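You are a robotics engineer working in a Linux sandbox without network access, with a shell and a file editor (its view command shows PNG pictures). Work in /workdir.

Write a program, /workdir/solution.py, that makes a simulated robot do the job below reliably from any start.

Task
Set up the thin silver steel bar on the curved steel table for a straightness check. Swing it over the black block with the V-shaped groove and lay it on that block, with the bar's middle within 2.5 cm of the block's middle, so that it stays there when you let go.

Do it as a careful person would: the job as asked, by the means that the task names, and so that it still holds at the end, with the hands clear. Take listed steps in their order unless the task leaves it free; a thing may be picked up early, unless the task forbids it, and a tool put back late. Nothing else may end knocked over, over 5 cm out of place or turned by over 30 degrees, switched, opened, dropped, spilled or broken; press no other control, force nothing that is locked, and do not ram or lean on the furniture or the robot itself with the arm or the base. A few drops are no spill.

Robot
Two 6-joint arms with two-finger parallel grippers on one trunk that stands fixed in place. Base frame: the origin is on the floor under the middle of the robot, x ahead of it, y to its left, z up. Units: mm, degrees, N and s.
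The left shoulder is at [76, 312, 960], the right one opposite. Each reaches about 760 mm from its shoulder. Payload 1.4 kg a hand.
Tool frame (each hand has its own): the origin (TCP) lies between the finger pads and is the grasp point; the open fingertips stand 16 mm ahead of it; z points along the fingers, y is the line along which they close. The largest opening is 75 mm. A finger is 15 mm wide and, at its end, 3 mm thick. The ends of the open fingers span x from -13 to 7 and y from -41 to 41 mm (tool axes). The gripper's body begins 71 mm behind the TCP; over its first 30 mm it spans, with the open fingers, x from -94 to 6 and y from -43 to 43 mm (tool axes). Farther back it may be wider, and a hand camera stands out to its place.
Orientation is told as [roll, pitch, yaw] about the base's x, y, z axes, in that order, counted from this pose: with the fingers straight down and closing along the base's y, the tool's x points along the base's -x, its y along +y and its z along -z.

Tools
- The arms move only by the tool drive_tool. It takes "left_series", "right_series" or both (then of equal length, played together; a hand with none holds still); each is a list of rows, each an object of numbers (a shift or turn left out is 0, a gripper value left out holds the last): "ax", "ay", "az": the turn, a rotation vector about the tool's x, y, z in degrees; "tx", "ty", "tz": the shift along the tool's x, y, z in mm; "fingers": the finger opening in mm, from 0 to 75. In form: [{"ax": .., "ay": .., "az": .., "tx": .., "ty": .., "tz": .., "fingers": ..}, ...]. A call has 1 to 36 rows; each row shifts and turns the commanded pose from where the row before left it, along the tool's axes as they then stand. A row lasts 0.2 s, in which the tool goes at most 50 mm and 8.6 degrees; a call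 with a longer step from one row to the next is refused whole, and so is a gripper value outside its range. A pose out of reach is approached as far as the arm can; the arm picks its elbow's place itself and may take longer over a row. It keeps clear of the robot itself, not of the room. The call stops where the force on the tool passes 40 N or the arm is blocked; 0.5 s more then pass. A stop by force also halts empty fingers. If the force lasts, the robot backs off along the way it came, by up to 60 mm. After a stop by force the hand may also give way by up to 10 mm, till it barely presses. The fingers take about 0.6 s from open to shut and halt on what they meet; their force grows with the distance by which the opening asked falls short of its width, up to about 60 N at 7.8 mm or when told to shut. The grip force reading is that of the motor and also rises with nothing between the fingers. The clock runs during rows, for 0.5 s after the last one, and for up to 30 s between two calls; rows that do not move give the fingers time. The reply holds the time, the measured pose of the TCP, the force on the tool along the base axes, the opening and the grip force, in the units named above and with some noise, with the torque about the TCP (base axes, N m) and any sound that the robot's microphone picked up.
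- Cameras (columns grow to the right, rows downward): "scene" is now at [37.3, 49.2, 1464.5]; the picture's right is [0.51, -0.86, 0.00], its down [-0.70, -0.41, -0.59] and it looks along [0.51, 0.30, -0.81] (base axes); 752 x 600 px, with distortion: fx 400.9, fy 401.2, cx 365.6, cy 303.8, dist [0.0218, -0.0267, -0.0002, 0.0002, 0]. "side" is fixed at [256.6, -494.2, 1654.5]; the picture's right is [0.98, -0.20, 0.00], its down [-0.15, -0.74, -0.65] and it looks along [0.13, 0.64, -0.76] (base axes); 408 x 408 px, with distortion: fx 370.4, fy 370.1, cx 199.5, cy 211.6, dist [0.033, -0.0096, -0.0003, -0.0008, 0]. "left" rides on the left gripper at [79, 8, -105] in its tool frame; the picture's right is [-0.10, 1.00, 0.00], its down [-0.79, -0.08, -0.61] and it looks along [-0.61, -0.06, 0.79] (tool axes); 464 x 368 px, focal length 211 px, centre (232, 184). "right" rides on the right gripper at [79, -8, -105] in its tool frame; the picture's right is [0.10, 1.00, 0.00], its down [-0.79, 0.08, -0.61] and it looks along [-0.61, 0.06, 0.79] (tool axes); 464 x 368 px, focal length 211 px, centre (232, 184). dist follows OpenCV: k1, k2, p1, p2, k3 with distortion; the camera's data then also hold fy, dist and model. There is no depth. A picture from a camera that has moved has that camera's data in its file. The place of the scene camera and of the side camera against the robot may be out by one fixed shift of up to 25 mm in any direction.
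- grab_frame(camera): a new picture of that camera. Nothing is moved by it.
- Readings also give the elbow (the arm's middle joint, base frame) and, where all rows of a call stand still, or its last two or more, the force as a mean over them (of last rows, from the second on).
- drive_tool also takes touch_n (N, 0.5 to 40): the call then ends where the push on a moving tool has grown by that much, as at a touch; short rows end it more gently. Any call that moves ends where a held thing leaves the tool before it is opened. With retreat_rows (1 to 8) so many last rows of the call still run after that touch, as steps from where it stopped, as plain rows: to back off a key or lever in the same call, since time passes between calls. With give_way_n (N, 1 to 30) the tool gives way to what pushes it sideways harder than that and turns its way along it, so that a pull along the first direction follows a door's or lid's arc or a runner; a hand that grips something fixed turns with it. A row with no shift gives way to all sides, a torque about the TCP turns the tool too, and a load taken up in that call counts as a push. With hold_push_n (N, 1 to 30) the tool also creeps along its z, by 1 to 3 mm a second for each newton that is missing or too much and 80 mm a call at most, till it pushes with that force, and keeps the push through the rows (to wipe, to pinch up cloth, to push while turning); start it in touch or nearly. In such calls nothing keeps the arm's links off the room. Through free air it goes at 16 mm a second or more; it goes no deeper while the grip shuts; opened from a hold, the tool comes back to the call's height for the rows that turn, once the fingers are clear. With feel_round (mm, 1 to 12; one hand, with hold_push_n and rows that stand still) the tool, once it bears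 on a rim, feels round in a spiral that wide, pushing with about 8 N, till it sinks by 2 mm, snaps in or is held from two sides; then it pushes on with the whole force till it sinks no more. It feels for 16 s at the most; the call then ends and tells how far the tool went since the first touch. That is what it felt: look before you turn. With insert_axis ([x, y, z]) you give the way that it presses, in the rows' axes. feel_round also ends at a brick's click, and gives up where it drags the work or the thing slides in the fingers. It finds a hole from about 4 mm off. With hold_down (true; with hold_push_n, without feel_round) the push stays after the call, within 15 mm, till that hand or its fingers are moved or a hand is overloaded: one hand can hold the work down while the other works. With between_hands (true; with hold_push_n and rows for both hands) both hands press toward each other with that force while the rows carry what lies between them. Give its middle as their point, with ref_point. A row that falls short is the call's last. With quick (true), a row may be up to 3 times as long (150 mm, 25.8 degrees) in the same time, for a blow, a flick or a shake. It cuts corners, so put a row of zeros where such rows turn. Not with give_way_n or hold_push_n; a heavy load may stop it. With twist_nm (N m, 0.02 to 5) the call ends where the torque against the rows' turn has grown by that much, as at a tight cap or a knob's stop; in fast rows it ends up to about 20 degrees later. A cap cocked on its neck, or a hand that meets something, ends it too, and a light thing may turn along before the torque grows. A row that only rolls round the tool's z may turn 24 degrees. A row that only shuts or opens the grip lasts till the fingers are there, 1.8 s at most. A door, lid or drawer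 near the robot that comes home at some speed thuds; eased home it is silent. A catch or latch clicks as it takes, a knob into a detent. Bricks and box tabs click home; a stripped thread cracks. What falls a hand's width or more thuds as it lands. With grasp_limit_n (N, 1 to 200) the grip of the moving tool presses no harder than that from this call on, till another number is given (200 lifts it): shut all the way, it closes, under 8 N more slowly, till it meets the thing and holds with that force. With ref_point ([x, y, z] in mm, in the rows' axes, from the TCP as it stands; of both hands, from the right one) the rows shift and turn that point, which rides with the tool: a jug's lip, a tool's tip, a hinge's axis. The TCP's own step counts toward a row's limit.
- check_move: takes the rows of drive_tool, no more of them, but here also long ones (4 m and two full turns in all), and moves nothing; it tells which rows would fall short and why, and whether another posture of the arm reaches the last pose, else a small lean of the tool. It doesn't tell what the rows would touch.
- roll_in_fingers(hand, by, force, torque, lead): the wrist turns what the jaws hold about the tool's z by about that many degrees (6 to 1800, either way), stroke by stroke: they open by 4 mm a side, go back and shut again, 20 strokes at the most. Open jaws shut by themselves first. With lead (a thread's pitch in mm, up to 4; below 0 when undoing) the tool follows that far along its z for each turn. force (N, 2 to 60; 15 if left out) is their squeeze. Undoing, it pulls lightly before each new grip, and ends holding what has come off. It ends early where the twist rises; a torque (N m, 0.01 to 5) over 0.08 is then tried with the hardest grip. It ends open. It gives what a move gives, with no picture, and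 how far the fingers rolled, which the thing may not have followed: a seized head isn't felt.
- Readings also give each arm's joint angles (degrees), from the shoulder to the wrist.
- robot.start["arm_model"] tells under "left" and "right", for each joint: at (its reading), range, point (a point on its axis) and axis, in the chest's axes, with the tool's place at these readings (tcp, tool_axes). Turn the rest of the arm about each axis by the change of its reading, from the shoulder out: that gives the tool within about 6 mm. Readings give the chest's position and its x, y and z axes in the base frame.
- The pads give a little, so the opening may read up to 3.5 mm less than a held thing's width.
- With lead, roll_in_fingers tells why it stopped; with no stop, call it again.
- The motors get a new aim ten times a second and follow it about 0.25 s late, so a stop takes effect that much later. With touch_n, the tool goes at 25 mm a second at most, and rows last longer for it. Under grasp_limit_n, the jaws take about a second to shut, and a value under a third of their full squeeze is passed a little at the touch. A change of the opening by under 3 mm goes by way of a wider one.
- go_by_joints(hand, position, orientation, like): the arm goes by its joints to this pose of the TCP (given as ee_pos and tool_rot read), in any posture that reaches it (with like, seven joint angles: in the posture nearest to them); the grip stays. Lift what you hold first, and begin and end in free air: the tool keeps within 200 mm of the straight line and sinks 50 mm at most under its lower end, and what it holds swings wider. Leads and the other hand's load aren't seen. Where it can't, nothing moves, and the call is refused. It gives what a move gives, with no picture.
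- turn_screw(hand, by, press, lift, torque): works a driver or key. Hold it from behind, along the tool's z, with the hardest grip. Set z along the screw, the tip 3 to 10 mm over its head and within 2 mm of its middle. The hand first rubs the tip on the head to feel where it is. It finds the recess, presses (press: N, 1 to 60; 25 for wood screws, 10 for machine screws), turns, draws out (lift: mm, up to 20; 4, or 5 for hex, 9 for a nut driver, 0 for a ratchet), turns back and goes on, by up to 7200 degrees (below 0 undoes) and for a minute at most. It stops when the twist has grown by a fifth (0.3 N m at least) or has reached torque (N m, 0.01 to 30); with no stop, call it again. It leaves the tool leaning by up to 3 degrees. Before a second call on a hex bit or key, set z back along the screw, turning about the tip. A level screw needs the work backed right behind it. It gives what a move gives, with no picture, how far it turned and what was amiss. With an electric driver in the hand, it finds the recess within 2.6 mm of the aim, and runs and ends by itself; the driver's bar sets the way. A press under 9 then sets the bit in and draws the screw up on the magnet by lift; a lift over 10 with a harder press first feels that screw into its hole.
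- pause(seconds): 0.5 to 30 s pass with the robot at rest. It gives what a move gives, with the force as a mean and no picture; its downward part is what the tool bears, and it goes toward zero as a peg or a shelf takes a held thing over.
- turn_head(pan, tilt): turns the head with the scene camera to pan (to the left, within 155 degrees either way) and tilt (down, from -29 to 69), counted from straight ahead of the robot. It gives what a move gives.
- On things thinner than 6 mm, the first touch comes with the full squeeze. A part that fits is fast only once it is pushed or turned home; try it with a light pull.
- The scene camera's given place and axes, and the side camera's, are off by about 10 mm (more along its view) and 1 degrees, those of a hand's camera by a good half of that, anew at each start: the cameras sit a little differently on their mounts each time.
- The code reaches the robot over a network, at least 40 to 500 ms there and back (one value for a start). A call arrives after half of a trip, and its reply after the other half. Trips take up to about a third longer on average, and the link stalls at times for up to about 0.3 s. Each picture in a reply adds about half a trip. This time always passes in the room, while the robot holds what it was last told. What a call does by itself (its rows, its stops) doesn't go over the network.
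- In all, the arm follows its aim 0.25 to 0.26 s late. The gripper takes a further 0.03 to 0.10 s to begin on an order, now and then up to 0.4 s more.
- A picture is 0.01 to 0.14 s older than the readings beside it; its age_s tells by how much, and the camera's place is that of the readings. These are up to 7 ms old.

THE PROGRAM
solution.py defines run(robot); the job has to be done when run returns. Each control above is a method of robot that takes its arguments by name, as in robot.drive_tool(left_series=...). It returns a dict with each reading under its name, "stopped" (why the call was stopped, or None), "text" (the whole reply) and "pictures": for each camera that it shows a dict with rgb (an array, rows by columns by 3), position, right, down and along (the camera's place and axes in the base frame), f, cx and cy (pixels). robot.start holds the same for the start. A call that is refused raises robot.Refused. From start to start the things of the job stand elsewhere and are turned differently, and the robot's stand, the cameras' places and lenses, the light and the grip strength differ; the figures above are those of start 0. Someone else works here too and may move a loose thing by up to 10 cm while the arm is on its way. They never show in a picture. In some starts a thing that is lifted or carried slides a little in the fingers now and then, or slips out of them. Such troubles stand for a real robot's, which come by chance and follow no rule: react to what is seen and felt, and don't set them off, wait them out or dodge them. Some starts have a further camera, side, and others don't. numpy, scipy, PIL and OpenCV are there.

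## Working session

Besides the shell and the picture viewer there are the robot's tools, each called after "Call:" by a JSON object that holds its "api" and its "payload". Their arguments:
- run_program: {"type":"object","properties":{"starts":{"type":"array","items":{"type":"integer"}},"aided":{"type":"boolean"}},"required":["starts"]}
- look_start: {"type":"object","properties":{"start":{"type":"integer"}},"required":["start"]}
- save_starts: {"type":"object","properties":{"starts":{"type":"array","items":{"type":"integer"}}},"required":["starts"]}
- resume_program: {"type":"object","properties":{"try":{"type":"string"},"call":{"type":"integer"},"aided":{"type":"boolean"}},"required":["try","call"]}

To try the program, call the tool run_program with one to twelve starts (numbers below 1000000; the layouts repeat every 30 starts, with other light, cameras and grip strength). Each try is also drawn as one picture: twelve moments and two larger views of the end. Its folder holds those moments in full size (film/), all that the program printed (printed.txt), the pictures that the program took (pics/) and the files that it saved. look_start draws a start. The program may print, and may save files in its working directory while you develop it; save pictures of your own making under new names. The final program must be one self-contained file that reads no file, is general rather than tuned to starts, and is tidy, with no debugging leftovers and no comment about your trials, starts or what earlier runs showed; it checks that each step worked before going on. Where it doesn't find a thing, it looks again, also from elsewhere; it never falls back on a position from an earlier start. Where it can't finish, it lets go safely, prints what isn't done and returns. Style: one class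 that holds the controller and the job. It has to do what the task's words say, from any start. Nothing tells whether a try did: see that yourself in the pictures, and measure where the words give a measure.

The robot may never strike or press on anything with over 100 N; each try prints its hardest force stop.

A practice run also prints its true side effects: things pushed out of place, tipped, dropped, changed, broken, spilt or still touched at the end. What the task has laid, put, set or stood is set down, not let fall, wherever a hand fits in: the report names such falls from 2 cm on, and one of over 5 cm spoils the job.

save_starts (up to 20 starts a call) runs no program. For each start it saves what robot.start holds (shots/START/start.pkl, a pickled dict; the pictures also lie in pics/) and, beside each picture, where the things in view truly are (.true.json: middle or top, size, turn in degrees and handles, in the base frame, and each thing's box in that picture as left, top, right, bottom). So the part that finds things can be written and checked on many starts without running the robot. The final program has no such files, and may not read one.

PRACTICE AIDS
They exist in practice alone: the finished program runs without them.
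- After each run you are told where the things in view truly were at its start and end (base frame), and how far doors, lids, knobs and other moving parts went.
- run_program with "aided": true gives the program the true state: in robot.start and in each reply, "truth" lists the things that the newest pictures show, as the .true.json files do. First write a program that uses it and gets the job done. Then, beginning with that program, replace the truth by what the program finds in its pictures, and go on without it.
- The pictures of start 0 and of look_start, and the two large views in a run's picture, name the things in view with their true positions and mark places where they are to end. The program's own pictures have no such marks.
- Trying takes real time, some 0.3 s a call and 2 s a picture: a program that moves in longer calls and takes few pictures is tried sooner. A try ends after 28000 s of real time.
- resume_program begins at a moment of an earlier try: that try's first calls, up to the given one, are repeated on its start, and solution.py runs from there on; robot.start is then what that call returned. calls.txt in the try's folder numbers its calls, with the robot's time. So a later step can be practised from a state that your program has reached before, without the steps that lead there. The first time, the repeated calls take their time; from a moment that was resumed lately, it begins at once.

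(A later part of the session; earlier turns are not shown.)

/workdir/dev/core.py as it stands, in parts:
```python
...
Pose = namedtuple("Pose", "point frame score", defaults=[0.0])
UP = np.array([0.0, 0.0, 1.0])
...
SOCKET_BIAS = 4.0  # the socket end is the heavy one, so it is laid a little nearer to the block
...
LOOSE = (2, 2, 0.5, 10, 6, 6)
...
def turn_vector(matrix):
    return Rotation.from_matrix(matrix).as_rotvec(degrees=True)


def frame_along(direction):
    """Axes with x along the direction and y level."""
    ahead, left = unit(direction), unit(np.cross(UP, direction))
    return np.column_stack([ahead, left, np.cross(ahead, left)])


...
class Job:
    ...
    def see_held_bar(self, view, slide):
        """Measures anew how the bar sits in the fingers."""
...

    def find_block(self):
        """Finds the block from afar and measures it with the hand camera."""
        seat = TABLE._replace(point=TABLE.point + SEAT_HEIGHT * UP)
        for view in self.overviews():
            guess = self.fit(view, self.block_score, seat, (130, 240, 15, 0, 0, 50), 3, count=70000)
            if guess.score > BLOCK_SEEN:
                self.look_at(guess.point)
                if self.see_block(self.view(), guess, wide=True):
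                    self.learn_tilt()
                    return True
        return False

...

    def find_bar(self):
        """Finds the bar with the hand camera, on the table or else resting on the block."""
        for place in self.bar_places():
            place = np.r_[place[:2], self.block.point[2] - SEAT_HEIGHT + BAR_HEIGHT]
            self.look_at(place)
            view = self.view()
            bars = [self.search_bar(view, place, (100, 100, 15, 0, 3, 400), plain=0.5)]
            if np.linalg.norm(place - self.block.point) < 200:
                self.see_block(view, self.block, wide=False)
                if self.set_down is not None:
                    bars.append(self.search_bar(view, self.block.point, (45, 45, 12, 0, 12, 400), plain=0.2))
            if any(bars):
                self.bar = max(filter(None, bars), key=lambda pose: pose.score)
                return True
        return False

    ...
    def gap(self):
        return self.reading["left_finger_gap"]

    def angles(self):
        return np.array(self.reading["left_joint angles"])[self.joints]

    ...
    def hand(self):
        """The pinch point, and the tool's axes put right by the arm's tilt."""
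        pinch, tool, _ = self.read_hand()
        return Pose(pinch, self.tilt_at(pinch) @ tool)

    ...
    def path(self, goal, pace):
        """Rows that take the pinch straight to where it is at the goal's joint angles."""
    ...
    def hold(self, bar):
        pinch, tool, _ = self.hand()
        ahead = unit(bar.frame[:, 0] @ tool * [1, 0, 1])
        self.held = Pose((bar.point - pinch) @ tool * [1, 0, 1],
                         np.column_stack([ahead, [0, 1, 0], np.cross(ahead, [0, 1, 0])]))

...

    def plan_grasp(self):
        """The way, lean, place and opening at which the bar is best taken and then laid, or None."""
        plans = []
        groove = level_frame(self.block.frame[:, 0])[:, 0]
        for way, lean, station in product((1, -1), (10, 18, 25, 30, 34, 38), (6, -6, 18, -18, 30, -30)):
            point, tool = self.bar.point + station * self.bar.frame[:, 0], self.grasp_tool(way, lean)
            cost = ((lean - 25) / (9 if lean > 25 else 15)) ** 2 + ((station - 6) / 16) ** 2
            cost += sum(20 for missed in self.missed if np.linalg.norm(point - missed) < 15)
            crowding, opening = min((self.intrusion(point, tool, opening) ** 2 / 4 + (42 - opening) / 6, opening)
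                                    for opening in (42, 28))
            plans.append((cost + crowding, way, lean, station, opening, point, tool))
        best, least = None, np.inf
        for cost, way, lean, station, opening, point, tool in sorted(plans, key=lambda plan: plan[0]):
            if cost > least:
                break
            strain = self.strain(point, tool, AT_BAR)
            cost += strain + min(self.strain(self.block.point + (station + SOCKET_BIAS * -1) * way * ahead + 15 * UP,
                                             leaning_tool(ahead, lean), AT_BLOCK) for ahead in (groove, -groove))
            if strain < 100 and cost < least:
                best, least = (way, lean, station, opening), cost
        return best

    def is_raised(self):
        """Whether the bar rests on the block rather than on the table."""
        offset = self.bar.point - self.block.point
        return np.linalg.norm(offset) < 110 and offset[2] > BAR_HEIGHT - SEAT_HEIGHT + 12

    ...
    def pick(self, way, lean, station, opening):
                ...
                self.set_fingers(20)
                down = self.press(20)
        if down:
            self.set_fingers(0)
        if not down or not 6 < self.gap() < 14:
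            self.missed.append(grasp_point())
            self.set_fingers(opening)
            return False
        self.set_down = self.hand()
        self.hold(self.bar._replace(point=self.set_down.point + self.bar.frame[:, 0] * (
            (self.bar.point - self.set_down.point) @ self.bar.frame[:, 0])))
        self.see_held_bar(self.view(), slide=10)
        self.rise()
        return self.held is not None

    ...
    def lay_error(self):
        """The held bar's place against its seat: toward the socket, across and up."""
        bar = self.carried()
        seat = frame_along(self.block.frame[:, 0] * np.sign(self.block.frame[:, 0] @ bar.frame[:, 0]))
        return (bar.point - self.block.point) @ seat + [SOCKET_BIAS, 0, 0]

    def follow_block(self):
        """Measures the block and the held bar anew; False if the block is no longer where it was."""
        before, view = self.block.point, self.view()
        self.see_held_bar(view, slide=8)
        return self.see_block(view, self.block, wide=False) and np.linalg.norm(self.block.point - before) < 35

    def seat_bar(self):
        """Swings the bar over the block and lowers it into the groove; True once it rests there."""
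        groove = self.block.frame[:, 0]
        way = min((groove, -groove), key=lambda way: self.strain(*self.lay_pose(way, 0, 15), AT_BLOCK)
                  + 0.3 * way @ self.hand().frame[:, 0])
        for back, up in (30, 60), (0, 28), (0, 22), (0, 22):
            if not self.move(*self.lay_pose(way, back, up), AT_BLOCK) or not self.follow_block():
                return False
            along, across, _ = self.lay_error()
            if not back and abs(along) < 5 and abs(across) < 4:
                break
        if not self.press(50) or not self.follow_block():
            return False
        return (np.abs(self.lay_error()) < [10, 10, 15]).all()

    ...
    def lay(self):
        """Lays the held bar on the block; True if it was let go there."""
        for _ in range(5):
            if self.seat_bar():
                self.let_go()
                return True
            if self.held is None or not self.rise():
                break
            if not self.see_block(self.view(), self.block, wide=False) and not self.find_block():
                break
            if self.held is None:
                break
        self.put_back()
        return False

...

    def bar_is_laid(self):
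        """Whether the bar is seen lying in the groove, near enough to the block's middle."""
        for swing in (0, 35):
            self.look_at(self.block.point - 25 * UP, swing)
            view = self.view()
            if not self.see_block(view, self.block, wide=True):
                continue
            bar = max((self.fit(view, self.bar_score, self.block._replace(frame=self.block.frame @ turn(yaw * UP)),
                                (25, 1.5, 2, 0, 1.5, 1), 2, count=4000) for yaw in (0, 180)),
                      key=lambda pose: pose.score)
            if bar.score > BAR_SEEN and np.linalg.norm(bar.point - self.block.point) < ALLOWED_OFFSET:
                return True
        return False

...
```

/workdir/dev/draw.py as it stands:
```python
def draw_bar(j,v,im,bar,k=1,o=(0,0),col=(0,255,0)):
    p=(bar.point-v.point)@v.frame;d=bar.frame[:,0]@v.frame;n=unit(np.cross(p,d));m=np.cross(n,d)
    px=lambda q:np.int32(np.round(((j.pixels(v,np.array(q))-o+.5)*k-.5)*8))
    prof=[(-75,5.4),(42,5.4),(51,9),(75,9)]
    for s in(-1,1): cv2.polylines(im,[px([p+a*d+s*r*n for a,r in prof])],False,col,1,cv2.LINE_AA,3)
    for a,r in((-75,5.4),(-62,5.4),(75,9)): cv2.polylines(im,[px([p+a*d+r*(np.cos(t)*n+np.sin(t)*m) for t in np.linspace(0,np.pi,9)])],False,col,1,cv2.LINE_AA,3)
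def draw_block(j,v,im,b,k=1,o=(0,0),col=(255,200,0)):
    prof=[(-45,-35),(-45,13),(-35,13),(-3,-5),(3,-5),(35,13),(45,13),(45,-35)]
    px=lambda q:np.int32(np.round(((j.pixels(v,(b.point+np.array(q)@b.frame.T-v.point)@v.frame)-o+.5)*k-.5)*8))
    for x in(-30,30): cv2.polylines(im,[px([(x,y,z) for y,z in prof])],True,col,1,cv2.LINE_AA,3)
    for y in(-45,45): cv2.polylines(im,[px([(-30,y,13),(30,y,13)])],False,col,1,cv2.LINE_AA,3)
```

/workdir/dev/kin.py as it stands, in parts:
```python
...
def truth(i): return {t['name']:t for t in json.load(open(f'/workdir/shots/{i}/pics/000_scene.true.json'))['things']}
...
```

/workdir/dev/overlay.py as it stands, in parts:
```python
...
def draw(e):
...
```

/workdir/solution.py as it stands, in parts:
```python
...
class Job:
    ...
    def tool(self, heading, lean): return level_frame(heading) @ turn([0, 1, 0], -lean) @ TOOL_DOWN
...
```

```bash
cd /workdir && cat dev/aided.py; cat dev/draw.py; cat dev/off.py; ls runs
```

```text
import numpy as np, cv2, pickle
from scipy.spatial.transform import Rotation

_out=open('trace.txt','w')
def print(*a): _out.write(' '.join(map(str,a))+'\n'); _out.flush()
UP = np.array([0.0, 0.0, 1.0])
TOOL_DOWN = np.diag([-1.0, 1.0, -1.0])
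PINCH = np.array([0.0, 0.0, 8.0])
CAMERA = np.array([79.0, 8.0, -105.0])

def turn(axis, degrees):
    return cv2.Rodrigues(np.asarray(axis, float) * np.radians(degrees))[0]
def turn_vector(matrix):
    return np.degrees(Rotation.from_matrix(matrix).as_rotvec())
def unit(v): return v/np.linalg.norm(v)
def level_frame(heading):
    h = unit(heading * [1, 1, 0]); return np.column_stack([h, np.cross(UP, h), UP])

class Job:
    def __init__(self, robot):
        self.robot = robot; self.reading = robot.start
        m = robot.start['arm_model']['left']; k = self.joints = [i for i, r in enumerate(m['range']) if r[1] > r[0]]
        chest = np.array(robot.start['chest position'])
        self.q_home = np.array(m['at'])[k]
        rng = np.array(m['range'])[k]
        self.low, self.high = rng[:, 0] + [8, 8, 32, 6, 10, 8], rng[:, 1] - [8, 8, 15, 6, 10, 8]
        self.pivots = np.array(m['point'])[k] + chest; self.axes = np.array(m['axis'])[k]
        self.home = np.array(m['tcp']) + chest, np.array(m['tool_axes']).T
    def forward(self, q):
        R, t, P, A = np.eye(3), np.zeros(3), [], []
        for p, a, d in zip(self.pivots, self.axes, q - self.q_home):
            P.append(R @ p + t); A.append(R @ a)
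            r = turn(a, d); t = t + R @ (p - r @ p); R = R @ r
        return R @ (self.home[0] + self.home[1] @ PINCH) + t, R @ self.home[1], np.array(P), np.array(A)
    def solve(self, point, tool, slack=(.3, .3, .3, 5, 5, 2), q=None):
        frame = level_frame(-tool[:, 0] + tool[:, 2] * 0.01)
        if q is None:
            rel = point - self.pivots[0]; bearing = np.degrees(np.arctan2(rel[1], rel[0]))
            yaw = np.degrees(np.arctan2(frame[1, 0], frame[0, 0]))
            q = np.array([-bearing, 30, 70, 60, 90, (yaw - bearing + 180) % 360 - 180])
        q = np.clip(q, self.low, self.high); w = 1 / np.array(slack)
        for _ in range(40):
            p, R, P, A = self.forward(q)
            miss = np.r_[(point - p) @ frame, turn_vector(tool @ R.T) @ frame]
            J = np.hstack([np.radians(np.cross(A, p - P)) @ frame, A @ frame]).T * w[:, None]
            free = np.ones(6, bool)
            for _ in range(4):
                step = np.zeros(6); Jf = J[:, free]
                step[free] = np.linalg.solve(Jf.T @ Jf + 0.002 * np.eye(free.sum()), Jf.T @ (miss * w))
                stuck = ((q <= self.low) & (step < 0)) | ((q >= self.high) & (step > 0))
                if not stuck.any(): break
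                free &= ~stuck
            size = np.abs(step).max()
            if size < 0.05: break
            q = np.clip(q + step * min(1, 12 / size), self.low, self.high)
        return q, float(np.sum((miss * w) ** 2)), miss
    def pose(self):
        R = Rotation.from_euler('xyz', self.reading['left_tool_rot'], degrees=True).as_matrix() @ TOOL_DOWN
        return np.array(self.reading['left_ee_pos']) + R @ PINCH, R
    def drive(self, rows, **kw):
        self.reading = self.robot.drive_tool(left_series=rows, **kw)
        if self.reading['stopped']: print('STOP', self.reading['stopped'])
        if 'out of reach' in self.reading['text']: print([l for l in self.reading['text'].split('\n') if 'out of reach' in l])
    def move(self, point, tool, slack=(.3, .3, .3, 5, 5, 2), pace=20, fingers=None, again=True):
        q0 = np.array(self.reading['left_joint angles'])[self.joints]
        q1, cost, miss = self.solve(point, tool, slack)
        p0, R0 = self.pose(); p1, R1 = self.forward(q1)[:2]
        n = int(np.ceil(max(np.linalg.norm(p1 - p0) / pace, np.abs(q1 - q0).max() / 5, 2)))
        rows, p, R = [], p0, R0
        for k in range(1, n + 1):
            q = q0 + (q1 - q0) * k / n
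            q = self.solve(p0 + (p1 - p0) * k / n, self.forward(q)[1], q=q)[0]
            pn, Rn = self.forward(q)[:2]
            t = R.T @ ((pn - Rn @ PINCH) - (p - R @ PINCH)); a = turn_vector(R.T @ Rn)
            parts = int(np.ceil(max(np.linalg.norm(t) / 45, np.linalg.norm(a) / 8, 1e-6)))
            for j in range(parts):
                tj = turn(unit(a + 1e-9), np.linalg.norm(a) * j / parts).T @ t / parts
                rows.append(dict(zip(('tx', 'ty', 'tz', 'ax', 'ay', 'az'), map(float, np.r_[tj, a / parts]))))
            p, R = pn, Rn
        if fingers is not None: rows[0]['fingers'] = fingers
        rows += [{}] * 3
        for k in range(0, len(rows), 36): self.drive(rows[k:k + 36])
        pp, RR = self.pose()
        print('move', np.round(point), 'miss', np.round(miss, 1), 'q', np.round(q1), 'err', np.round(pp - p1, 1), np.round(turn_vector(RR @ R1.T), 1))
        if again and np.linalg.norm(pp - p1) > 12: self.move(point, tool, slack, again=False)
    def press(self):
        for k in range(4):
            p, R = self.pose()
            self.drive([{}] * 8, hold_push_n=2, insert_axis=list(-R[2]))
            print('press', np.round(self.pose()[0], 1), self.reading['left_wrist_force'])
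            if p[2] - self.pose()[0][2] < 3: break
    def tool(self, heading, lean): return level_frame(heading) @ turn([0, 1, 0], -lean) @ TOOL_DOWN
    def plan(self, bar, block):
        best = None
        for sign in (1, -1):
            h = bar[1] * sign
            for lean in (10, 18, 25, 30, 34, 38, 41):
                for s in (6, -4, -14, -24):
                    q, c1, m1 = self.solve(bar[0] + s * h, self.tool(h, lean), (.5, .5, .5, 5, 1, 1))
                    if c1 > 50: continue
                    c = c1 + (max(lean - 25, 0) / 9) ** 2 + (min(lean - 25, 0) / 15) ** 2 + ((s - 6 * sign) / 14) ** 2
                    for g in (block[1], -block[1]):
                        q2, c2, m2 = self.solve(block[0] + s * g + 8 * UP, self.tool(g, lean), (4, .5, .5, 12, 3, 2))
                        if best is None or c + c2 < best[0]: best = (c + c2, h, lean, s, g, np.round(m1, 1), np.round(m2, 1), np.round(q), np.round(q2))
        print('plan', best)
        return best[1:5]
    def snap(self, tag, cam='left'):
        r = self.robot.grab_frame(camera=cam)
        self.log.append(dict(tag=tag, cam=cam, pic=r['pictures'][cam], truth=r.get('truth'), reading={k: v for k, v in self.reading.items() if k not in ('pictures', 'text')}))
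        for t in r['truth']: self.T[t['name']] = t
        b, v = self.T['extension bar'], self.T['vee block']
        a, c = np.radians(b['yaw'] + 180), np.radians(v['yaw'] + 90)
        self.bar = np.array(b['centre']) - 2 * UP, np.array([np.cos(a), np.sin(a), 0])
        self.block = np.array(v['centre']) + 10 * UP, np.array([np.cos(c), np.sin(c), 0])
        p, R = self.pose()
        print('   ', tag, cam, 'bar', b['centre'], b['yaw'], b['tilt'], 'in tool', np.round((np.array(b['centre']) - p) @ R, 1), 'block', v['centre'], v['yaw'], 'gap', self.reading['left_finger_gap'], self.reading.get('sound'))
    def run(self):
        self.log, self.T = [], {}
        self.snap('start', 'scene')
        for attempt in range(4):
            h, lean, s, g = self.plan(self.bar, self.block); bar = self.bar; tool = self.tool(h, lean)
            self.move(bar[0] - 70 * h + 95 * UP, self.tool(h, min(lean, 20))); self.snap('look')
            if np.linalg.norm(self.bar[0] - bar[0]) > 4: continue
            self.move(bar[0] - 25 * h + 45 * UP, tool); self.snap('near')
            if np.linalg.norm(self.bar[0] - bar[0]) > 4: continue
            self.move(bar[0] + s * h + 20 * UP, tool, (.5, .5, .5, 5, 1, 1), fingers=40); self.snap('hover')
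            if np.linalg.norm(self.bar[0] - bar[0]) > 4: continue
            self.press(); self.snap('touch')
            self.drive([{'fingers': 0}]); self.snap('shut')
            self.move(self.pose()[0] + 75 * UP, tool, pace=15); self.snap('lifted')
            if self.reading['left_finger_gap'] < 5:
                self.drive([{'fingers': 75}]); continue
            for k in range(3):
                block = self.block; g = block[1] * np.sign(block[1] @ g); tool = self.tool(g, lean)
                self.move(block[0] + (s - 30) * g + 55 * UP, tool, (4, .5, .5, 12, 3, 2)); self.snap('over'); self.snap('over', 'scene')
                if np.linalg.norm(self.block[0] - block[0]) > 4: continue
                self.move(block[0] + s * g + 25 * UP, tool, (4, .5, .5, 12, 3, 2)); self.snap('low')
                if np.linalg.norm(self.block[0] - block[0]) < 4: break
            if self.reading['left_finger_gap'] < 5:
                self.drive([{'fingers': 75}]); self.move(self.pose()[0] + 50 * UP, tool); self.snap('lost', 'scene'); continue
            self.press(); self.snap('seated')
            self.drive([{'fingers': 24}]); self.snap('open')
            self.move(self.pose()[0] + 55 * UP - 10 * g, self.pose()[1], pace=15); self.snap('above')
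            self.move(self.pose()[0] + 15 * UP - 60 * g, self.pose()[1], fingers=75); self.snap('back')
            break
        self.move(self.home[0] + 20 * UP, self.home[1]); self.snap('end', 'scene')
        pickle.dump(self.log, open('log.pkl', 'wb'))
def run(robot): Job(robot).run()
def draw_bar(j,v,im,bar,k=1,o=(0,0),col=(0,255,0)):
    p=(bar.point-v.point)@v.frame;d=bar.frame[:,0]@v.frame;n=unit(np.cross(p,d));m=np.cross(n,d)
    px=lambda q:np.int32(np.round(((j.pixels(v,np.array(q))-o+.5)*k-.5)*8))
    prof=[(-75,5.4),(42,5.4),(51,9),(75,9)]
    for s in(-1,1): cv2.polylines(im,[px([p+a*d+s*r*n for a,r in prof])],False,col,1,cv2.LINE_AA,3)
    for a,r in((-75,5.4),(-62,5.4),(75,9)): cv2.polylines(im,[px([p+a*d+r*(np.cos(t)*n+np.sin(t)*m) for t in np.linspace(0,np.pi,9)])],False,col,1,cv2.LINE_AA,3)
def draw_block(j,v,im,b,k=1,o=(0,0),col=(255,200,0)):
    prof=[(-45,-35),(-45,13),(-35,13),(-3,-5),(3,-5),(35,13),(45,13),(45,-35)]
    px=lambda q:np.int32(np.round(((j.pixels(v,(b.point+np.array(q)@b.frame.T-v.point)@v.frame)-o+.5)*k-.5)*8))
    for x in(-30,30): cv2.polylines(im,[px([(x,y,z) for y,z in prof])],True,col,1,cv2.LINE_AA,3)
    for y in(-45,45): cv2.polylines(im,[px([(-30,y,13),(30,y,13)])],False,col,1,cv2.LINE_AA,3)
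import sys,time,glob,pickle; sys.path.insert(0,'/workdir/dev')
import numpy as np,cv2
from core import *
from kin import load,truth
np.set_printoptions(precision=0,suppress=True,linewidth=200)
class Fake:
    def __init__(s,start): s.start=start
    def grab_frame(s,camera): return {'pictures':{camera:s.pic}}
def job(i):
    f=Fake(load(i%30));return Job(f),f
def runs(): 
    for d in sorted(glob.glob('runs/00[45]_*'),key=lambda x:int(x.split('start')[1])): yield int(d.split('start')[1]),pickle.load(open(d+'/log.pkl','rb'))
def at(j,L,tag,cam='left'):
    e=[x for x in L if x['tag']==tag and x['cam']==cam][-1];j.robot.pic=e['pic'];j.reading=e['reading'];T={t['name']:t for t in e['truth']}
    b,k=T.get('extension bar'),T.get('vee block')
    bar=b and Pose(np.array(b['centre']),turn([0,0,b['yaw']+180]));block=k and Pose(np.array(k['centre'])+11*UP,turn([0,0,k['yaw']+90]))
    return j.view(cam),bar,block
def draw_bar(j,v,im,bar,k=1,o=(0,0),col=(0,255,0)):
    p=(bar.point-v.point)@v.frame;d=bar.frame[:,0]@v.frame;n=unit(np.cross(p,d));m=np.cross(n,d)
    px=lambda q:np.int32(np.round(((j.pixels(v,np.array(q))-o+.5)*k-.5)*8))
    prof=[(-75,5.4),(42,5.4),(51,9),(75,9)]
    for s in(-1,1): cv2.polylines(im,[px([p+a*d+s*r*n for a,r in prof])],False,col,1,cv2.LINE_AA,3)
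    for a,r in((-75,5.4),(-62,5.4),(75,9)): cv2.polylines(im,[px([p+a*d+r*(np.cos(t)*n+np.sin(t)*m) for t in np.linspace(0,np.pi,9)])],False,col,1,cv2.LINE_AA,3)
def draw_block(j,v,im,b,k=1,o=(0,0),col=(255,200,0)):
    prof=[(-45,-35),(-45,13),(-35,13),(-3,-5),(3,-5),(35,13),(45,13),(45,-35)]
    px=lambda q:np.int32(np.round(((j.pixels(v,(b.point+np.array(q)@b.frame.T-v.point)@v.frame)-o+.5)*k-.5)*8))
    for x in(-30,30): cv2.polylines(im,[px([(x,y,z) for y,z in prof])],True,col,1,cv2.LINE_AA,3)
    for y in(-45,45): cv2.polylines(im,[px([(-30,y,13),(30,y,13)])],False,col,1,cv2.LINE_AA,3)
002_start0
003_start0
003_start11
004_start1
004_start11
004_start18
004_start3
004_start7
004_start9
005_start10
005_start12
005_start13
005_start14
005_start15
005_start16
005_start17
005_start2
005_start4
005_start5
005_start6
005_start8
```

```bash
cd /workdir && python3 - <<'E'
import re
s=open('dev/core.py').read()
s=s.replace("(station + SOCKET_BIAS * -1) * way * ahead","(station - SOCKET_BIAS) * way * ahead")
old=s[s.index("        self.set_down = self.hand()\n"):s.index("        self.see_held_bar(self.view(), slide=10)")]
new='''        self.set_down = self.hand()
        axis = self.bar.frame[:, 0] if self.is_raised() else self.bar.frame[:, 0] * [1, 1, 0] + 0.03 * UP
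        self.hold(Pose(self.set_down.point + axis * ((self.bar.point - self.set_down.point) @ axis), frame_along(axis)))
'''
s=s.replace(old,new)
open('dev/core.py','w').write(s)
E
cat > dev/tail.py <<'E'


# ================= development only =================
import pickle, time, functools
_out = open('trace.txt', 'w')
def log(*a): _out.write(' '.join(map(str, a)) + '\n'); _out.flush()
np.set_printoptions(precision=0, suppress=True, linewidth=200)
def r(x, n=0): return ('[' + ' '.join('%.*f' % (n, v) for v in np.ravel(x)) + ']')
def yp(f): return 'yaw %.0f pitch %.0f' % (np.degrees(np.arctan2(f[1, 0], f[0, 0])), np.degrees(np.arcsin(f[2, 0])))
class Rec:
    def __init__(s, robot): s._r = robot; s.start = robot.start; s.Refused = robot.Refused; s.calls = []; s.truth = {}; s.note(robot.start)
    def note(s, reply):
        for t in reply.get('truth') or []: s.truth[t['name']] = t
    def __getattr__(s, name):
        def call(**kw):
            reply = getattr(s._r, name)(**kw); s.calls.append((name, kw, reply)); s.note(reply); s.last = reply
            if reply.get('stopped'): log('      !! STOP', name, reply['stopped'])
            for l in reply['text'].split('\n'):
                if 'out of reach' in l or l.startswith('sound'): log('      !!', l[:200])
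            return reply
        return call
class Dev(Job):
    depth = 0; tiles = None
    def say(s, *a): log('  ' * s.depth + ' '.join(map(str, a)))
    def view(s, camera='left'):
        v = Job.view(s, camera); v.rgb = s.robot.last['pictures'][camera]['rgb'].copy(); v.camera = camera
        p = s.robot.last['pictures'][camera]
        if 'dist' in p: v.rgb = cv2.undistort(v.rgb, np.array([[v.focal, 0, v.centre[0]], [0, v.focal, v.centre[1]], [0, 0, 1]]), np.array(p['dist']))
        s.tiles = (s.tiles or []) + [v]; v.n = len(s.tiles) - 1; v.fits = []
        b, k = s.robot.truth.get('extension bar'), s.robot.truth.get('vee block')
        s.say('VIEW', v.n, camera, 'call', len(s.robot.calls), 't', s.robot.last.get('t'), *(['| T bar', r(b['centre']), round((b['yaw'] + 360) % 360 - 180), round(b['tilt'])] if b else []), *(['block', r(k['centre']), round(k['yaw'] + 90)] if k else []))
        return v
    def fit(s, view, score, guess, spread, first_blur, **kw):
        t = time.time(); p = Job.fit(s, view, score, guess, spread, first_blur, **kw)
        name = getattr(score, 'func', score).__name__[:-6]
        s.say('  fit', name, spread, '%.2f' % p.score, r(p.point), yp(p.frame), 'moved', r((p.point - guess.point) @ guess.frame), '%.1fs' % (time.time() - t))
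        if hasattr(view, 'fits'): view.fits.append((name, p))
        return p
    def move(s, point, tool, slack=LOOSE, **kw):
        n = len(s.robot.calls); ok = Job.move(s, point, tool, slack, **kw); h = s.hand()
        s.say('move', r(point), 'err', r(h.point - point), r(turn_vector(h.frame @ tool.T)), 'q', r(s.angles()), 'calls', len(s.robot.calls) - n, ok)
        return ok
    def sheet(s):
        ims = []
        for v in s.tiles or []:
            im = np.ascontiguousarray(np.uint8(255 * (v.rgb[..., ::-1] / 255.) ** 0.7))
            for name, p in v.fits:
                good = p.score > 0.42
                if name == 'bar': draw_bar(s, v, im, p, col=(0, 255, 0) if good else (0, 0, 255))
                if name == 'block': draw_block(s, v, im, p, col=(255, 200, 0) if good else (0, 0, 255))
            im = cv2.resize(im, (464, 368), interpolation=cv2.INTER_AREA)
            cv2.putText(im, '%d ' % v.n + ' '.join('%s%.2f' % (n[:2], p.score) for n, p in v.fits), (4, 16), 0, .5, (0, 255, 255), 1, cv2.LINE_AA); ims.append(im)
        for k in range(0, len(ims), 16):
            part = ims[k:k + 16]; part += [ims[0] * 0] * (-len(part) % 4)
            cv2.imwrite('sheet%d.png' % (k // 16), np.vstack([np.hstack(part[i:i + 4]) for i in range(0, len(part), 4)]))
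def _wrap(name, extra=None):
    f = getattr(Job, name)
    def g(s, *a, **k):
        s.say('>', name, *[x if np.isscalar(x) else '' for x in a]); s.depth += 1
        try: res = f(s, *a, **k)
        finally: s.depth -= 1
        s.say('<', name, res, extra(s) if extra else ''); return res
    setattr(Dev, name, g)
def _held(s): return '' if s.held is None else 'held %s pitch %.0f gap %.1f' % (r(s.held.point), np.degrees(np.arcsin(s.held.frame[2, 0])), s.gap())
for _n in ('find_bar', 'plan_grasp', 'lay', 'put_back', 'bar_is_laid', 'work'): _wrap(_n)
_wrap('find_block', lambda s: 'shift %s tilt %s' % (r(s.camera_shift if s.camera_shift is not None else []), r(s.arm_tilt, 1)))
_wrap('pick', _held); _wrap('press', lambda s: r(s.hand().point) + r(s.reading['left_wrist_force']))
_wrap('follow_block', lambda s: _held(s) + (' err ' + r(s.lay_error()) if s.held is not None else '')); _wrap('seat_bar')
def run(robot):
    rec = Rec(robot); j = Dev(rec)
    try: j.run()
    finally:
        j.sheet(); pickle.dump((rec.start, rec.calls), open('calls.pkl', 'wb'))
E
cat > dev/mk.sh <<'E'
#!/bin/bash
cd /workdir; cat dev/core.py dev/draw.py dev/tail.py $@ > solution.py; python3 -c "import ast;ast.parse(open('solution.py').read())"
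E
chmod +x dev/mk.sh; dev/mk.sh; python3 -c "
import sys; sys.path.insert(0,'/workdir'); import os; os.chdir('/tmp'); import solution"
```

```text
(no output)
```

Call:
{"api": "run_program", "payload": {"starts": [30,31], "aided": true}}

```text
start 30: the program ran to its end; ended at 100 s after 45 calls; force stops 0; side effects: none; picture: runs/006_start30/film.png
truly, at the start (base frame, mm): extension bar middle [564.0, 322.0, 954.0], turned 150.0 degrees; vee block middle [452.0, 206.0, 969.0], turned -72.0 degrees; marker pen middle [530.0, 40.0, 954.0], turned -180.0 degrees
truly, at the end (base frame, mm): extension bar middle [453.0, 207.0, 980.0], turned -163.0 degrees; vee block middle [452.0, 206.0, 969.0], turned -72.0 degrees; marker pen middle [530.0, 40.0, 954.0], turned -180.0 degrees
The bar lies on the block.

start 31: the program ran to its end; ended at 105 s after 52 calls; force stops 0; side effects: none; picture: runs/006_start31/film.png
truly, at the start (base frame, mm): extension bar middle [476.0, 171.0, 954.0], turned 150.0 degrees; vee block middle [621.0, 105.0, 969.0], turned -101.0 degrees; marker pen middle [530.0, -113.0, 954.0], turned -180.0 degrees
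truly, at the end (base frame, mm): extension bar middle [623.0, 106.0, 983.0], turned 171.0 degrees; vee block middle [621.0, 105.0, 969.0], turned -101.0 degrees; marker pen middle [530.0, -113.0, 954.0], turned -180.0 degrees
The bar lies on the block.
```

```bash
cd /workdir && cat runs/006_start30/trace.txt; cat runs/006_start31/trace.txt
```

```text
> work
  > find_block
    VIEW 0 scene call 1 t None | T bar [564 322 954] -30 0 block [452 206 969] 18
      fit block (130, 240, 15, 0, 0, 50) 0.58 [420 215 966] yaw 18 pitch 0 moved [-100 15 -14] 3.0s
    move [237 463 1040] err [1 0 0] [21 -5 -1] q [-25 -12 102 75 107 -28] calls 1 True
    move [352 231 1081] err [-2 3 -2] [0 -3 0] q [13 -4 84 75 91 -0] calls 1 True
      fit finger (8, 5, 8, 0, 0, 0) 0.70 [346 234 1086] yaw 166 pitch -24 moved [1 -1 0] 0.3s
    VIEW 1 left call 4 t None | T bar [564 322 954] -30 0 block [452 206 969] 18
      fit block (15, 15, 15, 5, 5, 6) 0.56 [462 199 981] yaw 16 pitch 2 moved [36 -28 15] 1.0s
  < find_block True shift [-1 1 -0] tilt [-0.7 1.4 0.0]
  > find_bar
    VIEW 2 scene call 5 t None | T bar [564 322 954] -30 0 block [452 206 969] 18
      fit bar (140, 240, 15, 0, 0, 400) 0.33 [686 559 966] yaw -160 pitch 0 moved [166 359 13] 0.8s
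    VIEW 3 side call 6 t None | T bar [564 322 954] -30 0 block [452 206 969] 18
      fit bar (140, 240, 15, 0, 0, 400) 0.80 [552 315 959] yaw -31 pitch 0 moved [32 115 6] 0.8s
    move [482 313 1066] err [0 -4 0] [-0 -3 -1] q [-1 23 56 74 90 -0] calls 1 True
    VIEW 4 left call 8 t None | T bar [564 322 954] -30 0 block [452 206 969] 18
      fit bar (100, 100, 15, 0, 3, 400) 0.67 [556 321 966] yaw -30 pitch -1 moved [3 6 15] 0.8s
      fit block (15, 15, 15, 5, 5, 6) 0.55 [455 208 977] yaw 15 pitch 0 moved [-2 11 -1] 0.9s
  < find_bar True 
  > plan_grasp
  < plan_grasp (1, 25, 6, 42) 
  > pick 1 25 6 42
    move [535 333 1041] err [-3 -1 1] [3 -3 1] q [-5 34 46 74 79 -33] calls 1 True
    VIEW 5 left call 11 t None | T bar [564 322 954] -30 0 block [452 206 969] 18
      fit bar (16, 9, 9, 0, 3, 4) 0.86 [563 325 961] yaw -32 pitch -0 moved [5 7 -5] 0.7s
    move [556 329 1003] err [1 1 0] [1 -1 -2] q [-6 43 39 76 76 -37] calls 1 True
    VIEW 6 left call 13 t None | T bar [561 231 951] -38 172 block [452 206 969] 18
      fit bar (16, 9, 9, 0, 3, 4) 0.23 [573 336 971] yaw -27 pitch 2 moved [2 15 10] 0.7s
  < pick False 
  > find_bar
    move [557 330 1037] err [-1 1 -11] [7 -4 -7] q [-4 39 41 74 80 -44] calls 1 True
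    move [494 321 1065] err [3 0 2] [1 -4 -1] q [-2 26 51 76 91 -1] calls 1 True
    VIEW 7 left call 17 t None | T bar [561 230 951] -38 169 block [452 206 969] 18
      fit bar (100, 100, 15, 0, 3, 400) 0.74 [561 229 953] yaw -40 pitch 1 moved [-2 -96 3] 0.8s
      fit block (15, 15, 15, 5, 5, 6) 0.32 [455 207 976] yaw 16 pitch 4 moved [-1 -1 -1] 0.9s
  < find_bar True 
  > plan_grasp
  < plan_grasp (1, 25, 6, 42) 
  > pick 1 25 6 42
    move [543 245 1028] err [-1 1 7] [1 -4 1] q [5 37 42 75 78 -33] calls 1 True
    VIEW 8 left call 20 t None | T bar [561 230 951] -38 169 block [452 206 969] 18
      fit bar (16, 9, 9, 0, 3, 4) 0.87 [565 227 957] yaw -40 pitch 1 moved [4 1 4] 0.7s
    move [558 233 999] err [-1 1 2] [1 -2 -0] q [6 42 40 73 78 -32] calls 1 True
    VIEW 9 left call 22 t None | T bar [561 230 951] -38 169 block [452 206 969] 18
      fit bar (16, 9, 9, 0, 3, 4) 0.87 [565 227 957] yaw -40 pitch 1 moved [-0 0 0] 0.8s
    move [569 223 981] err [-1 -1 2] [1 -1 -0] q [7 46 39 71 79 -31] calls 1 True
    VIEW 10 left call 24 t None | T bar [561 230 951] -38 169 block [452 206 969] 18
      fit bar (16, 9, 9, 0, 3, 4) 0.88 [568 223 950] yaw -40 pitch 4 moved [5 -1 -7] 0.8s
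    > press 60
    < press True [569 221 958][6 0 5]
    VIEW 11 left call 28 t None | T bar [557 224 951] -39 155 block [452 206 969] 18
      fit bar (10, 1.2, 2, 0, 3.5, 0.7) 0.79 [560 223 956] yaw -41 pitch 1 moved [-6 1 -1] 0.5s
    move [566 218 1037] err [-1 1 -1] [6 -9 0] q [10 39 41 69 86 -32] calls 2 True
  < pick True held [8 0 -2] pitch 25 gap 10.1
  > lay
    > seat_bar
      move [430 201 1038] err [3 -0 5] [-0 -1 -1] q [18 13 75 68 104 30] calls 1 True
      > follow_block
        VIEW 12 left call 32 t None | T bar [422 201 1036] 16 156 block [452 206 969] 18
          fit bar (8, 1.2, 2, 0, 3.5, 0.7) 0.84 [428 199 1039] yaw 15 pitch 2 moved [3 0 -3] 0.6s
          fit block (15, 15, 15, 5, 5, 6) 0.58 [460 204 978] yaw 15 pitch 0 moved [4 -5 1] 1.0s
      < follow_block True held [6 0 1] pitch 23 gap 10.1 err [-28 4 61]
      move [461 204 1010] err [-7 -0 2] [0 0 1] q [16 18 75 65 103 29] calls 1 True
      > follow_block
        VIEW 13 left call 34 t None | T bar [444 202 1006] 16 156 block [452 206 969] 18
          fit bar (8, 1.2, 2, 0, 3.5, 0.7) 0.83 [450 202 1007] yaw 15 pitch 1 moved [1 -0 -1] 0.6s
          fit block (15, 15, 15, 5, 5, 6) 0.57 [459 207 979] yaw 15 pitch 0 moved [-0 3 0] 1.0s
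      < follow_block True held [6 -0 3] pitch 23 gap 10.1 err [-5 -2 28]
      move [460 207 1005] err [3 -0 4] [-0 -1 -0] q [15 18 75 63 102 28] calls 1 True
      > follow_block
        VIEW 14 left call 36 t None | T bar [452 205 1003] 16 156 block [452 206 969] 18
          fit bar (8, 1.2, 2, 0, 3.5, 0.7) 0.81 [458 205 1005] yaw 15 pitch 1 moved [-0 -0 -0] 0.6s
          fit block (15, 15, 15, 5, 5, 6) 0.60 [459 207 979] yaw 15 pitch 1 moved [-0 0 0] 1.0s
      < follow_block True held [6 -0 2] pitch 23 gap 10.1 err [3 -1 26]
      > press 50
      < press True [465 207 991][3 -1 5]
      > follow_block
        VIEW 15 left call 39 t None | T bar [454 206 985] 16 157 block [452 206 969] 18
          fit bar (8, 1.2, 2, 0, 3.5, 0.7) 0.85 [461 206 986] yaw 15 pitch 2 moved [1 0 0] 0.5s
          fit block (15, 15, 15, 5, 5, 6) 0.54 [459 207 978] yaw 16 pitch 1 moved [0 0 -1] 1.0s
      < follow_block True held [6 0 3] pitch 23 gap 10.1 err [6 -2 8]
    < seat_bar True 
    move [466 208 1038] err [-0 0 -9] [0 0 0] q [15 20 70 68 102 28] calls 1 True
  < lay True 
  > bar_is_laid
    move [391 223 1068] err [4 -1 -1] [-0 0 0] q [13 7 76 74 91 0] calls 1 True
    VIEW 16 left call 44 t None | T bar [453 207 980] 17 166 block [452 206 969] 18
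      fit block (15, 15, 15, 5, 5, 6) 0.62 [461 202 976] yaw 15 pitch 0 moved [1 -6 -2] 0.9s
      fit bar (25, 1.5, 2, 0, 1.5, 1) 0.78 [462 201 977] yaw 15 pitch 2 moved [1 -1 1] 0.4s
      fit bar (25, 1.5, 2, 0, 1.5, 1) 0.65 [471 202 978] yaw -165 pitch -1 moved [-9 2 2] 0.4s
  < bar_is_laid True 
< work None 
move [237 463 1085] err [-1 0 -1] [4 -4 -0] q [-42 -18 95 75 91 -0] calls 1 True
> work
  > find_block
    VIEW 0 scene call 1 t None | T bar [476 171 954] -30 0 block [621 105 969] -11
      fit block (130, 240, 15, 0, 0, 50) 0.63 [643 98 980] yaw -11 pitch 0 moved [123 -102 0] 3.0s
    move [235 461 1040] err [0 -0 1] [23 -6 -1] q [-25 -13 103 75 108 -28] calls 1 True
    move [577 121 1095] err [-71 30 -4] [-3 -12 0] q [19 30 42 74 91 -0] calls 1 True
      fit finger (8, 5, 8, 0, 0, 0) 0.65 [499 149 1091] yaw 161 pitch -34 moved [5 -3 5] 0.3s
    VIEW 1 left call 4 t None | T bar [476 171 954] -30 0 block [621 105 969] -11
      fit block (15, 15, 15, 5, 5, 6) 0.61 [621 107 964] yaw -11 pitch -2 moved [-23 4 -17] 1.0s
  < find_block True shift [-5 3 -5] tilt [0.8 -2.1 0.0]
  > find_bar
    VIEW 2 scene call 5 t None | T bar [476 171 954] -30 0 block [621 105 969] -11
      fit bar (140, 240, 15, 0, 0, 400) 0.75 [484 160 968] yaw -28 pitch 0 moved [-36 -40 15] 0.8s
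    move [418 182 1056] err [3 -5 -1] [-1 -2 -0] q [18 16 68 74 89 0] calls 1 True
    VIEW 3 left call 7 t None | T bar [476 171 954] -30 0 block [621 105 969] -11
      fit bar (100, 100, 15, 0, 3, 400) 0.90 [475 177 946] yaw -29 pitch 0 moved [-9 17 5] 0.8s
      fit block (15, 15, 15, 5, 5, 6) 0.67 [630 109 964] yaw -12 pitch 0 moved [4 2 -4] 0.9s
  < find_bar True 
  > plan_grasp
  < plan_grasp (1, 38, -6, 42) 
  > pick 1 38 -6 42
    move [444 195 1021] err [-1 -0 0] [-0 1 1] q [12 5 93 48 79 -13] calls 1 True
    VIEW 4 left call 10 t None | T bar [455 117 954] -41 2 block [621 105 969] -11
      fit bar (16, 9, 9, 0, 3, 4) 0.16 [462 180 943] yaw -25 pitch 1 moved [-12 -4 -4] 0.7s
  < pick False 
  > find_bar
    move [408 197 1052] err [-1 1 1] [-1 -1 -0] q [16 12 73 74 89 -1] calls 1 True
    VIEW 5 left call 13 t None | T bar [454 117 954] -41 0 block [621 105 969] -11
      fit bar (100, 100, 15, 0, 3, 400) 0.78 [458 119 939] yaw -42 pitch 2 moved [-18 -58 1] 0.7s
      fit block (15, 15, 15, 5, 5, 6) 0.66 [628 106 964] yaw -15 pitch 0 moved [-2 -3 0] 0.9s
  < find_bar True 
  > plan_grasp
  < plan_grasp (1, 38, -6, 42) 
  > pick 1 38 -6 42
    move [431 143 1013] err [1 2 -3] [1 1 1] q [19 7 92 48 76 -17] calls 1 True
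    VIEW 6 left call 16 t None | T bar [454 117 954] -41 0 block [621 105 969] -11
      fit bar (16, 9, 9, 0, 3, 4) 0.94 [457 117 942] yaw -41 pitch 1 moved [0 -2 3] 0.7s
    move [441 131 984] err [-1 -1 7] [-0 -1 -1] q [20 8 97 40 76 -17] calls 1 True
    VIEW 7 left call 18 t None | T bar [454 117 954] -41 0 block [621 105 969] -11
      fit bar (16, 9, 9, 0, 3, 4) 0.92 [461 115 940] yaw -41 pitch 2 moved [5 1 -2] 0.8s
    move [456 119 964] err [-3 0 -3] [0 1 -0] q [21 13 97 36 77 -16] calls 1 True
    VIEW 8 left call 20 t None | T bar [454 117 954] -41 0 block [621 105 969] -11
      fit bar (16, 9, 9, 0, 3, 4) 0.83 [465 112 937] yaw -40 pitch 2 moved [5 0 -3] 0.7s
    > press 60
    < press True [455 118 946][2 0 6]
    VIEW 9 left call 24 t None | T bar [454 115 954] -42 2 block [621 105 969] -11
      fit bar (10, 1.2, 2, 0, 3.5, 0.7) 0.64 [455 119 945] yaw -41 pitch -0 moved [-12 1 -1] 0.5s
    move [456 117 1024] err [-1 -1 -3] [1 0 0] q [21 14 83 50 77 -16] calls 2 True
  < pick True held [2 0 0] pitch 39 gap 9.9
  > lay
    > seat_bar
      move [596 114 1026] err [0 0 -3] [-7 -2 0] q [18 44 40 56 87 6] calls 2 True
      > follow_block
        VIEW 10 left call 29 t None | T bar [591 112 1030] -15 6 block [621 105 969] -11
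          fit bar (8, 1.2, 2, 0, 3.5, 0.7) 0.78 [597 115 1020] yaw -14 pitch 4 moved [2 1 -1] 0.5s
          fit block (15, 15, 15, 5, 5, 6) 0.58 [630 107 969] yaw -12 pitch -1 moved [2 1 5] 0.9s
      < follow_block True held [2 0 2] pitch 38 gap 9.9 err [-30 0 50]
      move [626 108 1000] err [-1 4 1] [-17 -3 0] q [14 48 39 50 79 13] calls 1 True
      > follow_block
        VIEW 11 left call 31 t None | T bar [619 110 1008] -12 15 block [621 105 969] -11
          fit bar (8, 1.2, 2, 0, 3.5, 0.7) 0.75 [629 110 997] yaw -10 pitch 6 moved [4 1 -2] 0.6s
          fit block (15, 15, 15, 5, 5, 6) 0.59 [630 105 971] yaw -10 pitch -0 moved [0 -2 2] 1.0s
      < follow_block True held [-0 0 7] pitch 38 gap 9.9 err [2 4 26]
      > press 50
      < press True [631 107 981][7 -2 5]
      > follow_block
        VIEW 12 left call 34 t None | T bar [626 105 989] -12 17 block [621 105 969] -11
          fit bar (8, 1.2, 2, 0, 3.5, 0.7) 0.85 [636 104 977] yaw -12 pitch 8 moved [1 -1 -0] 0.5s
          fit block (15, 15, 15, 5, 5, 6) 0.64 [630 105 970] yaw -10 pitch -0 moved [-0 0 -1] 0.9s
      < follow_block True held [-1 -0 7] pitch 38 gap 9.9 err [11 0 6]
    < seat_bar False 
    move [631 107 1030] err [-2 2 -6] [-3 -1 1] q [14 46 41 46 76 15] calls 2 True
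    VIEW 13 left call 37 t None | T bar [622 107 1031] -11 20 block [621 105 969] -11
      fit block (15, 15, 15, 5, 5, 6) 0.57 [631 104 971] yaw -11 pitch -0 moved [2 -1 0] 0.9s
    > seat_bar
      move [593 112 1036] err [2 1 10] [-16 -3 -0] q [16 42 39 56 81 13] calls 1 True
      > follow_block
        VIEW 14 left call 39 t None | T bar [591 112 1052] -11 14 block [621 105 969] -11
          fit bar (8, 1.2, 2, 0, 3.5, 0.7) 0.78 [599 110 1041] yaw -10 pitch 5 moved [-1 0 0] 0.6s
          fit block (15, 15, 15, 5, 5, 6) 0.62 [628 104 971] yaw -12 pitch 0 moved [-4 -1 0] 1.0s
      < follow_block True held [0 0 6] pitch 38 gap 9.9 err [-25 0 70]
      move [620 105 1004] err [1 -1 -4] [-14 -2 -0] q [16 48 39 50 82 12] calls 2 True
      > follow_block
        VIEW 15 left call 42 t None | T bar [615 105 1007] -12 13 block [621 105 969] -11
          fit bar (8, 1.2, 2, 0, 3.5, 0.7) 0.79 [626 103 995] yaw -10 pitch 5 moved [2 0 -1] 0.5s
          fit block (15, 15, 15, 5, 5, 6) 0.58 [630 103 971] yaw -11 pitch -1 moved [2 -0 -0] 1.0s
      < follow_block True held [-0 0 8] pitch 38 gap 9.9 err [0 -1 24]
      > press 50
      < press True [625 103 980][6 -1 4]
      > follow_block
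        VIEW 16 left call 45 t None | T bar [621 104 988] -12 13 block [621 105 969] -11
          fit bar (8, 1.2, 2, 0, 3.5, 0.7) 0.84 [629 102 975] yaw -11 pitch 6 moved [-1 0 1] 0.5s
          fit block (15, 15, 15, 5, 5, 6) 0.61 [629 103 970] yaw -11 pitch -1 moved [-1 0 -1] 0.9s
      < follow_block True held [0 0 7] pitch 39 gap 9.9 err [5 -2 5]
    < seat_bar True 
    move [627 100 1030] err [-2 -0 -14] [-2 -0 0] q [16 46 40 47 81 13] calls 1 True
  < lay True 
  > bar_is_laid
    move [625 100 1030] err [-1 -0 -2] [-1 -1 0] q [16 46 39 48 80 14] calls 1 True
    move [562 126 1060] err [-3 3 -4] [-7 -17 0] q [18 38 40 64 88 1] calls 1 True
    VIEW 17 left call 51 t None | T bar [623 106 983] -9 53 block [621 105 969] -11
      fit block (15, 15, 15, 5, 5, 6) 0.58 [628 106 968] yaw -11 pitch -0 moved [-1 3 -2] 0.9s
      fit bar (25, 1.5, 2, 0, 1.5, 1) 0.95 [631 105 969] yaw -9 pitch 0 moved [3 -1 1] 0.4s
      fit bar (25, 1.5, 2, 0, 1.5, 1) 0.82 [634 104 969] yaw 170 pitch -1 moved [-6 1 1] 0.4s
  < bar_is_laid True 
< work None 
move [235 461 1084] err [-4 1 3] [7 -8 0] q [-45 -20 96 75 88 -1] calls 1 True
```

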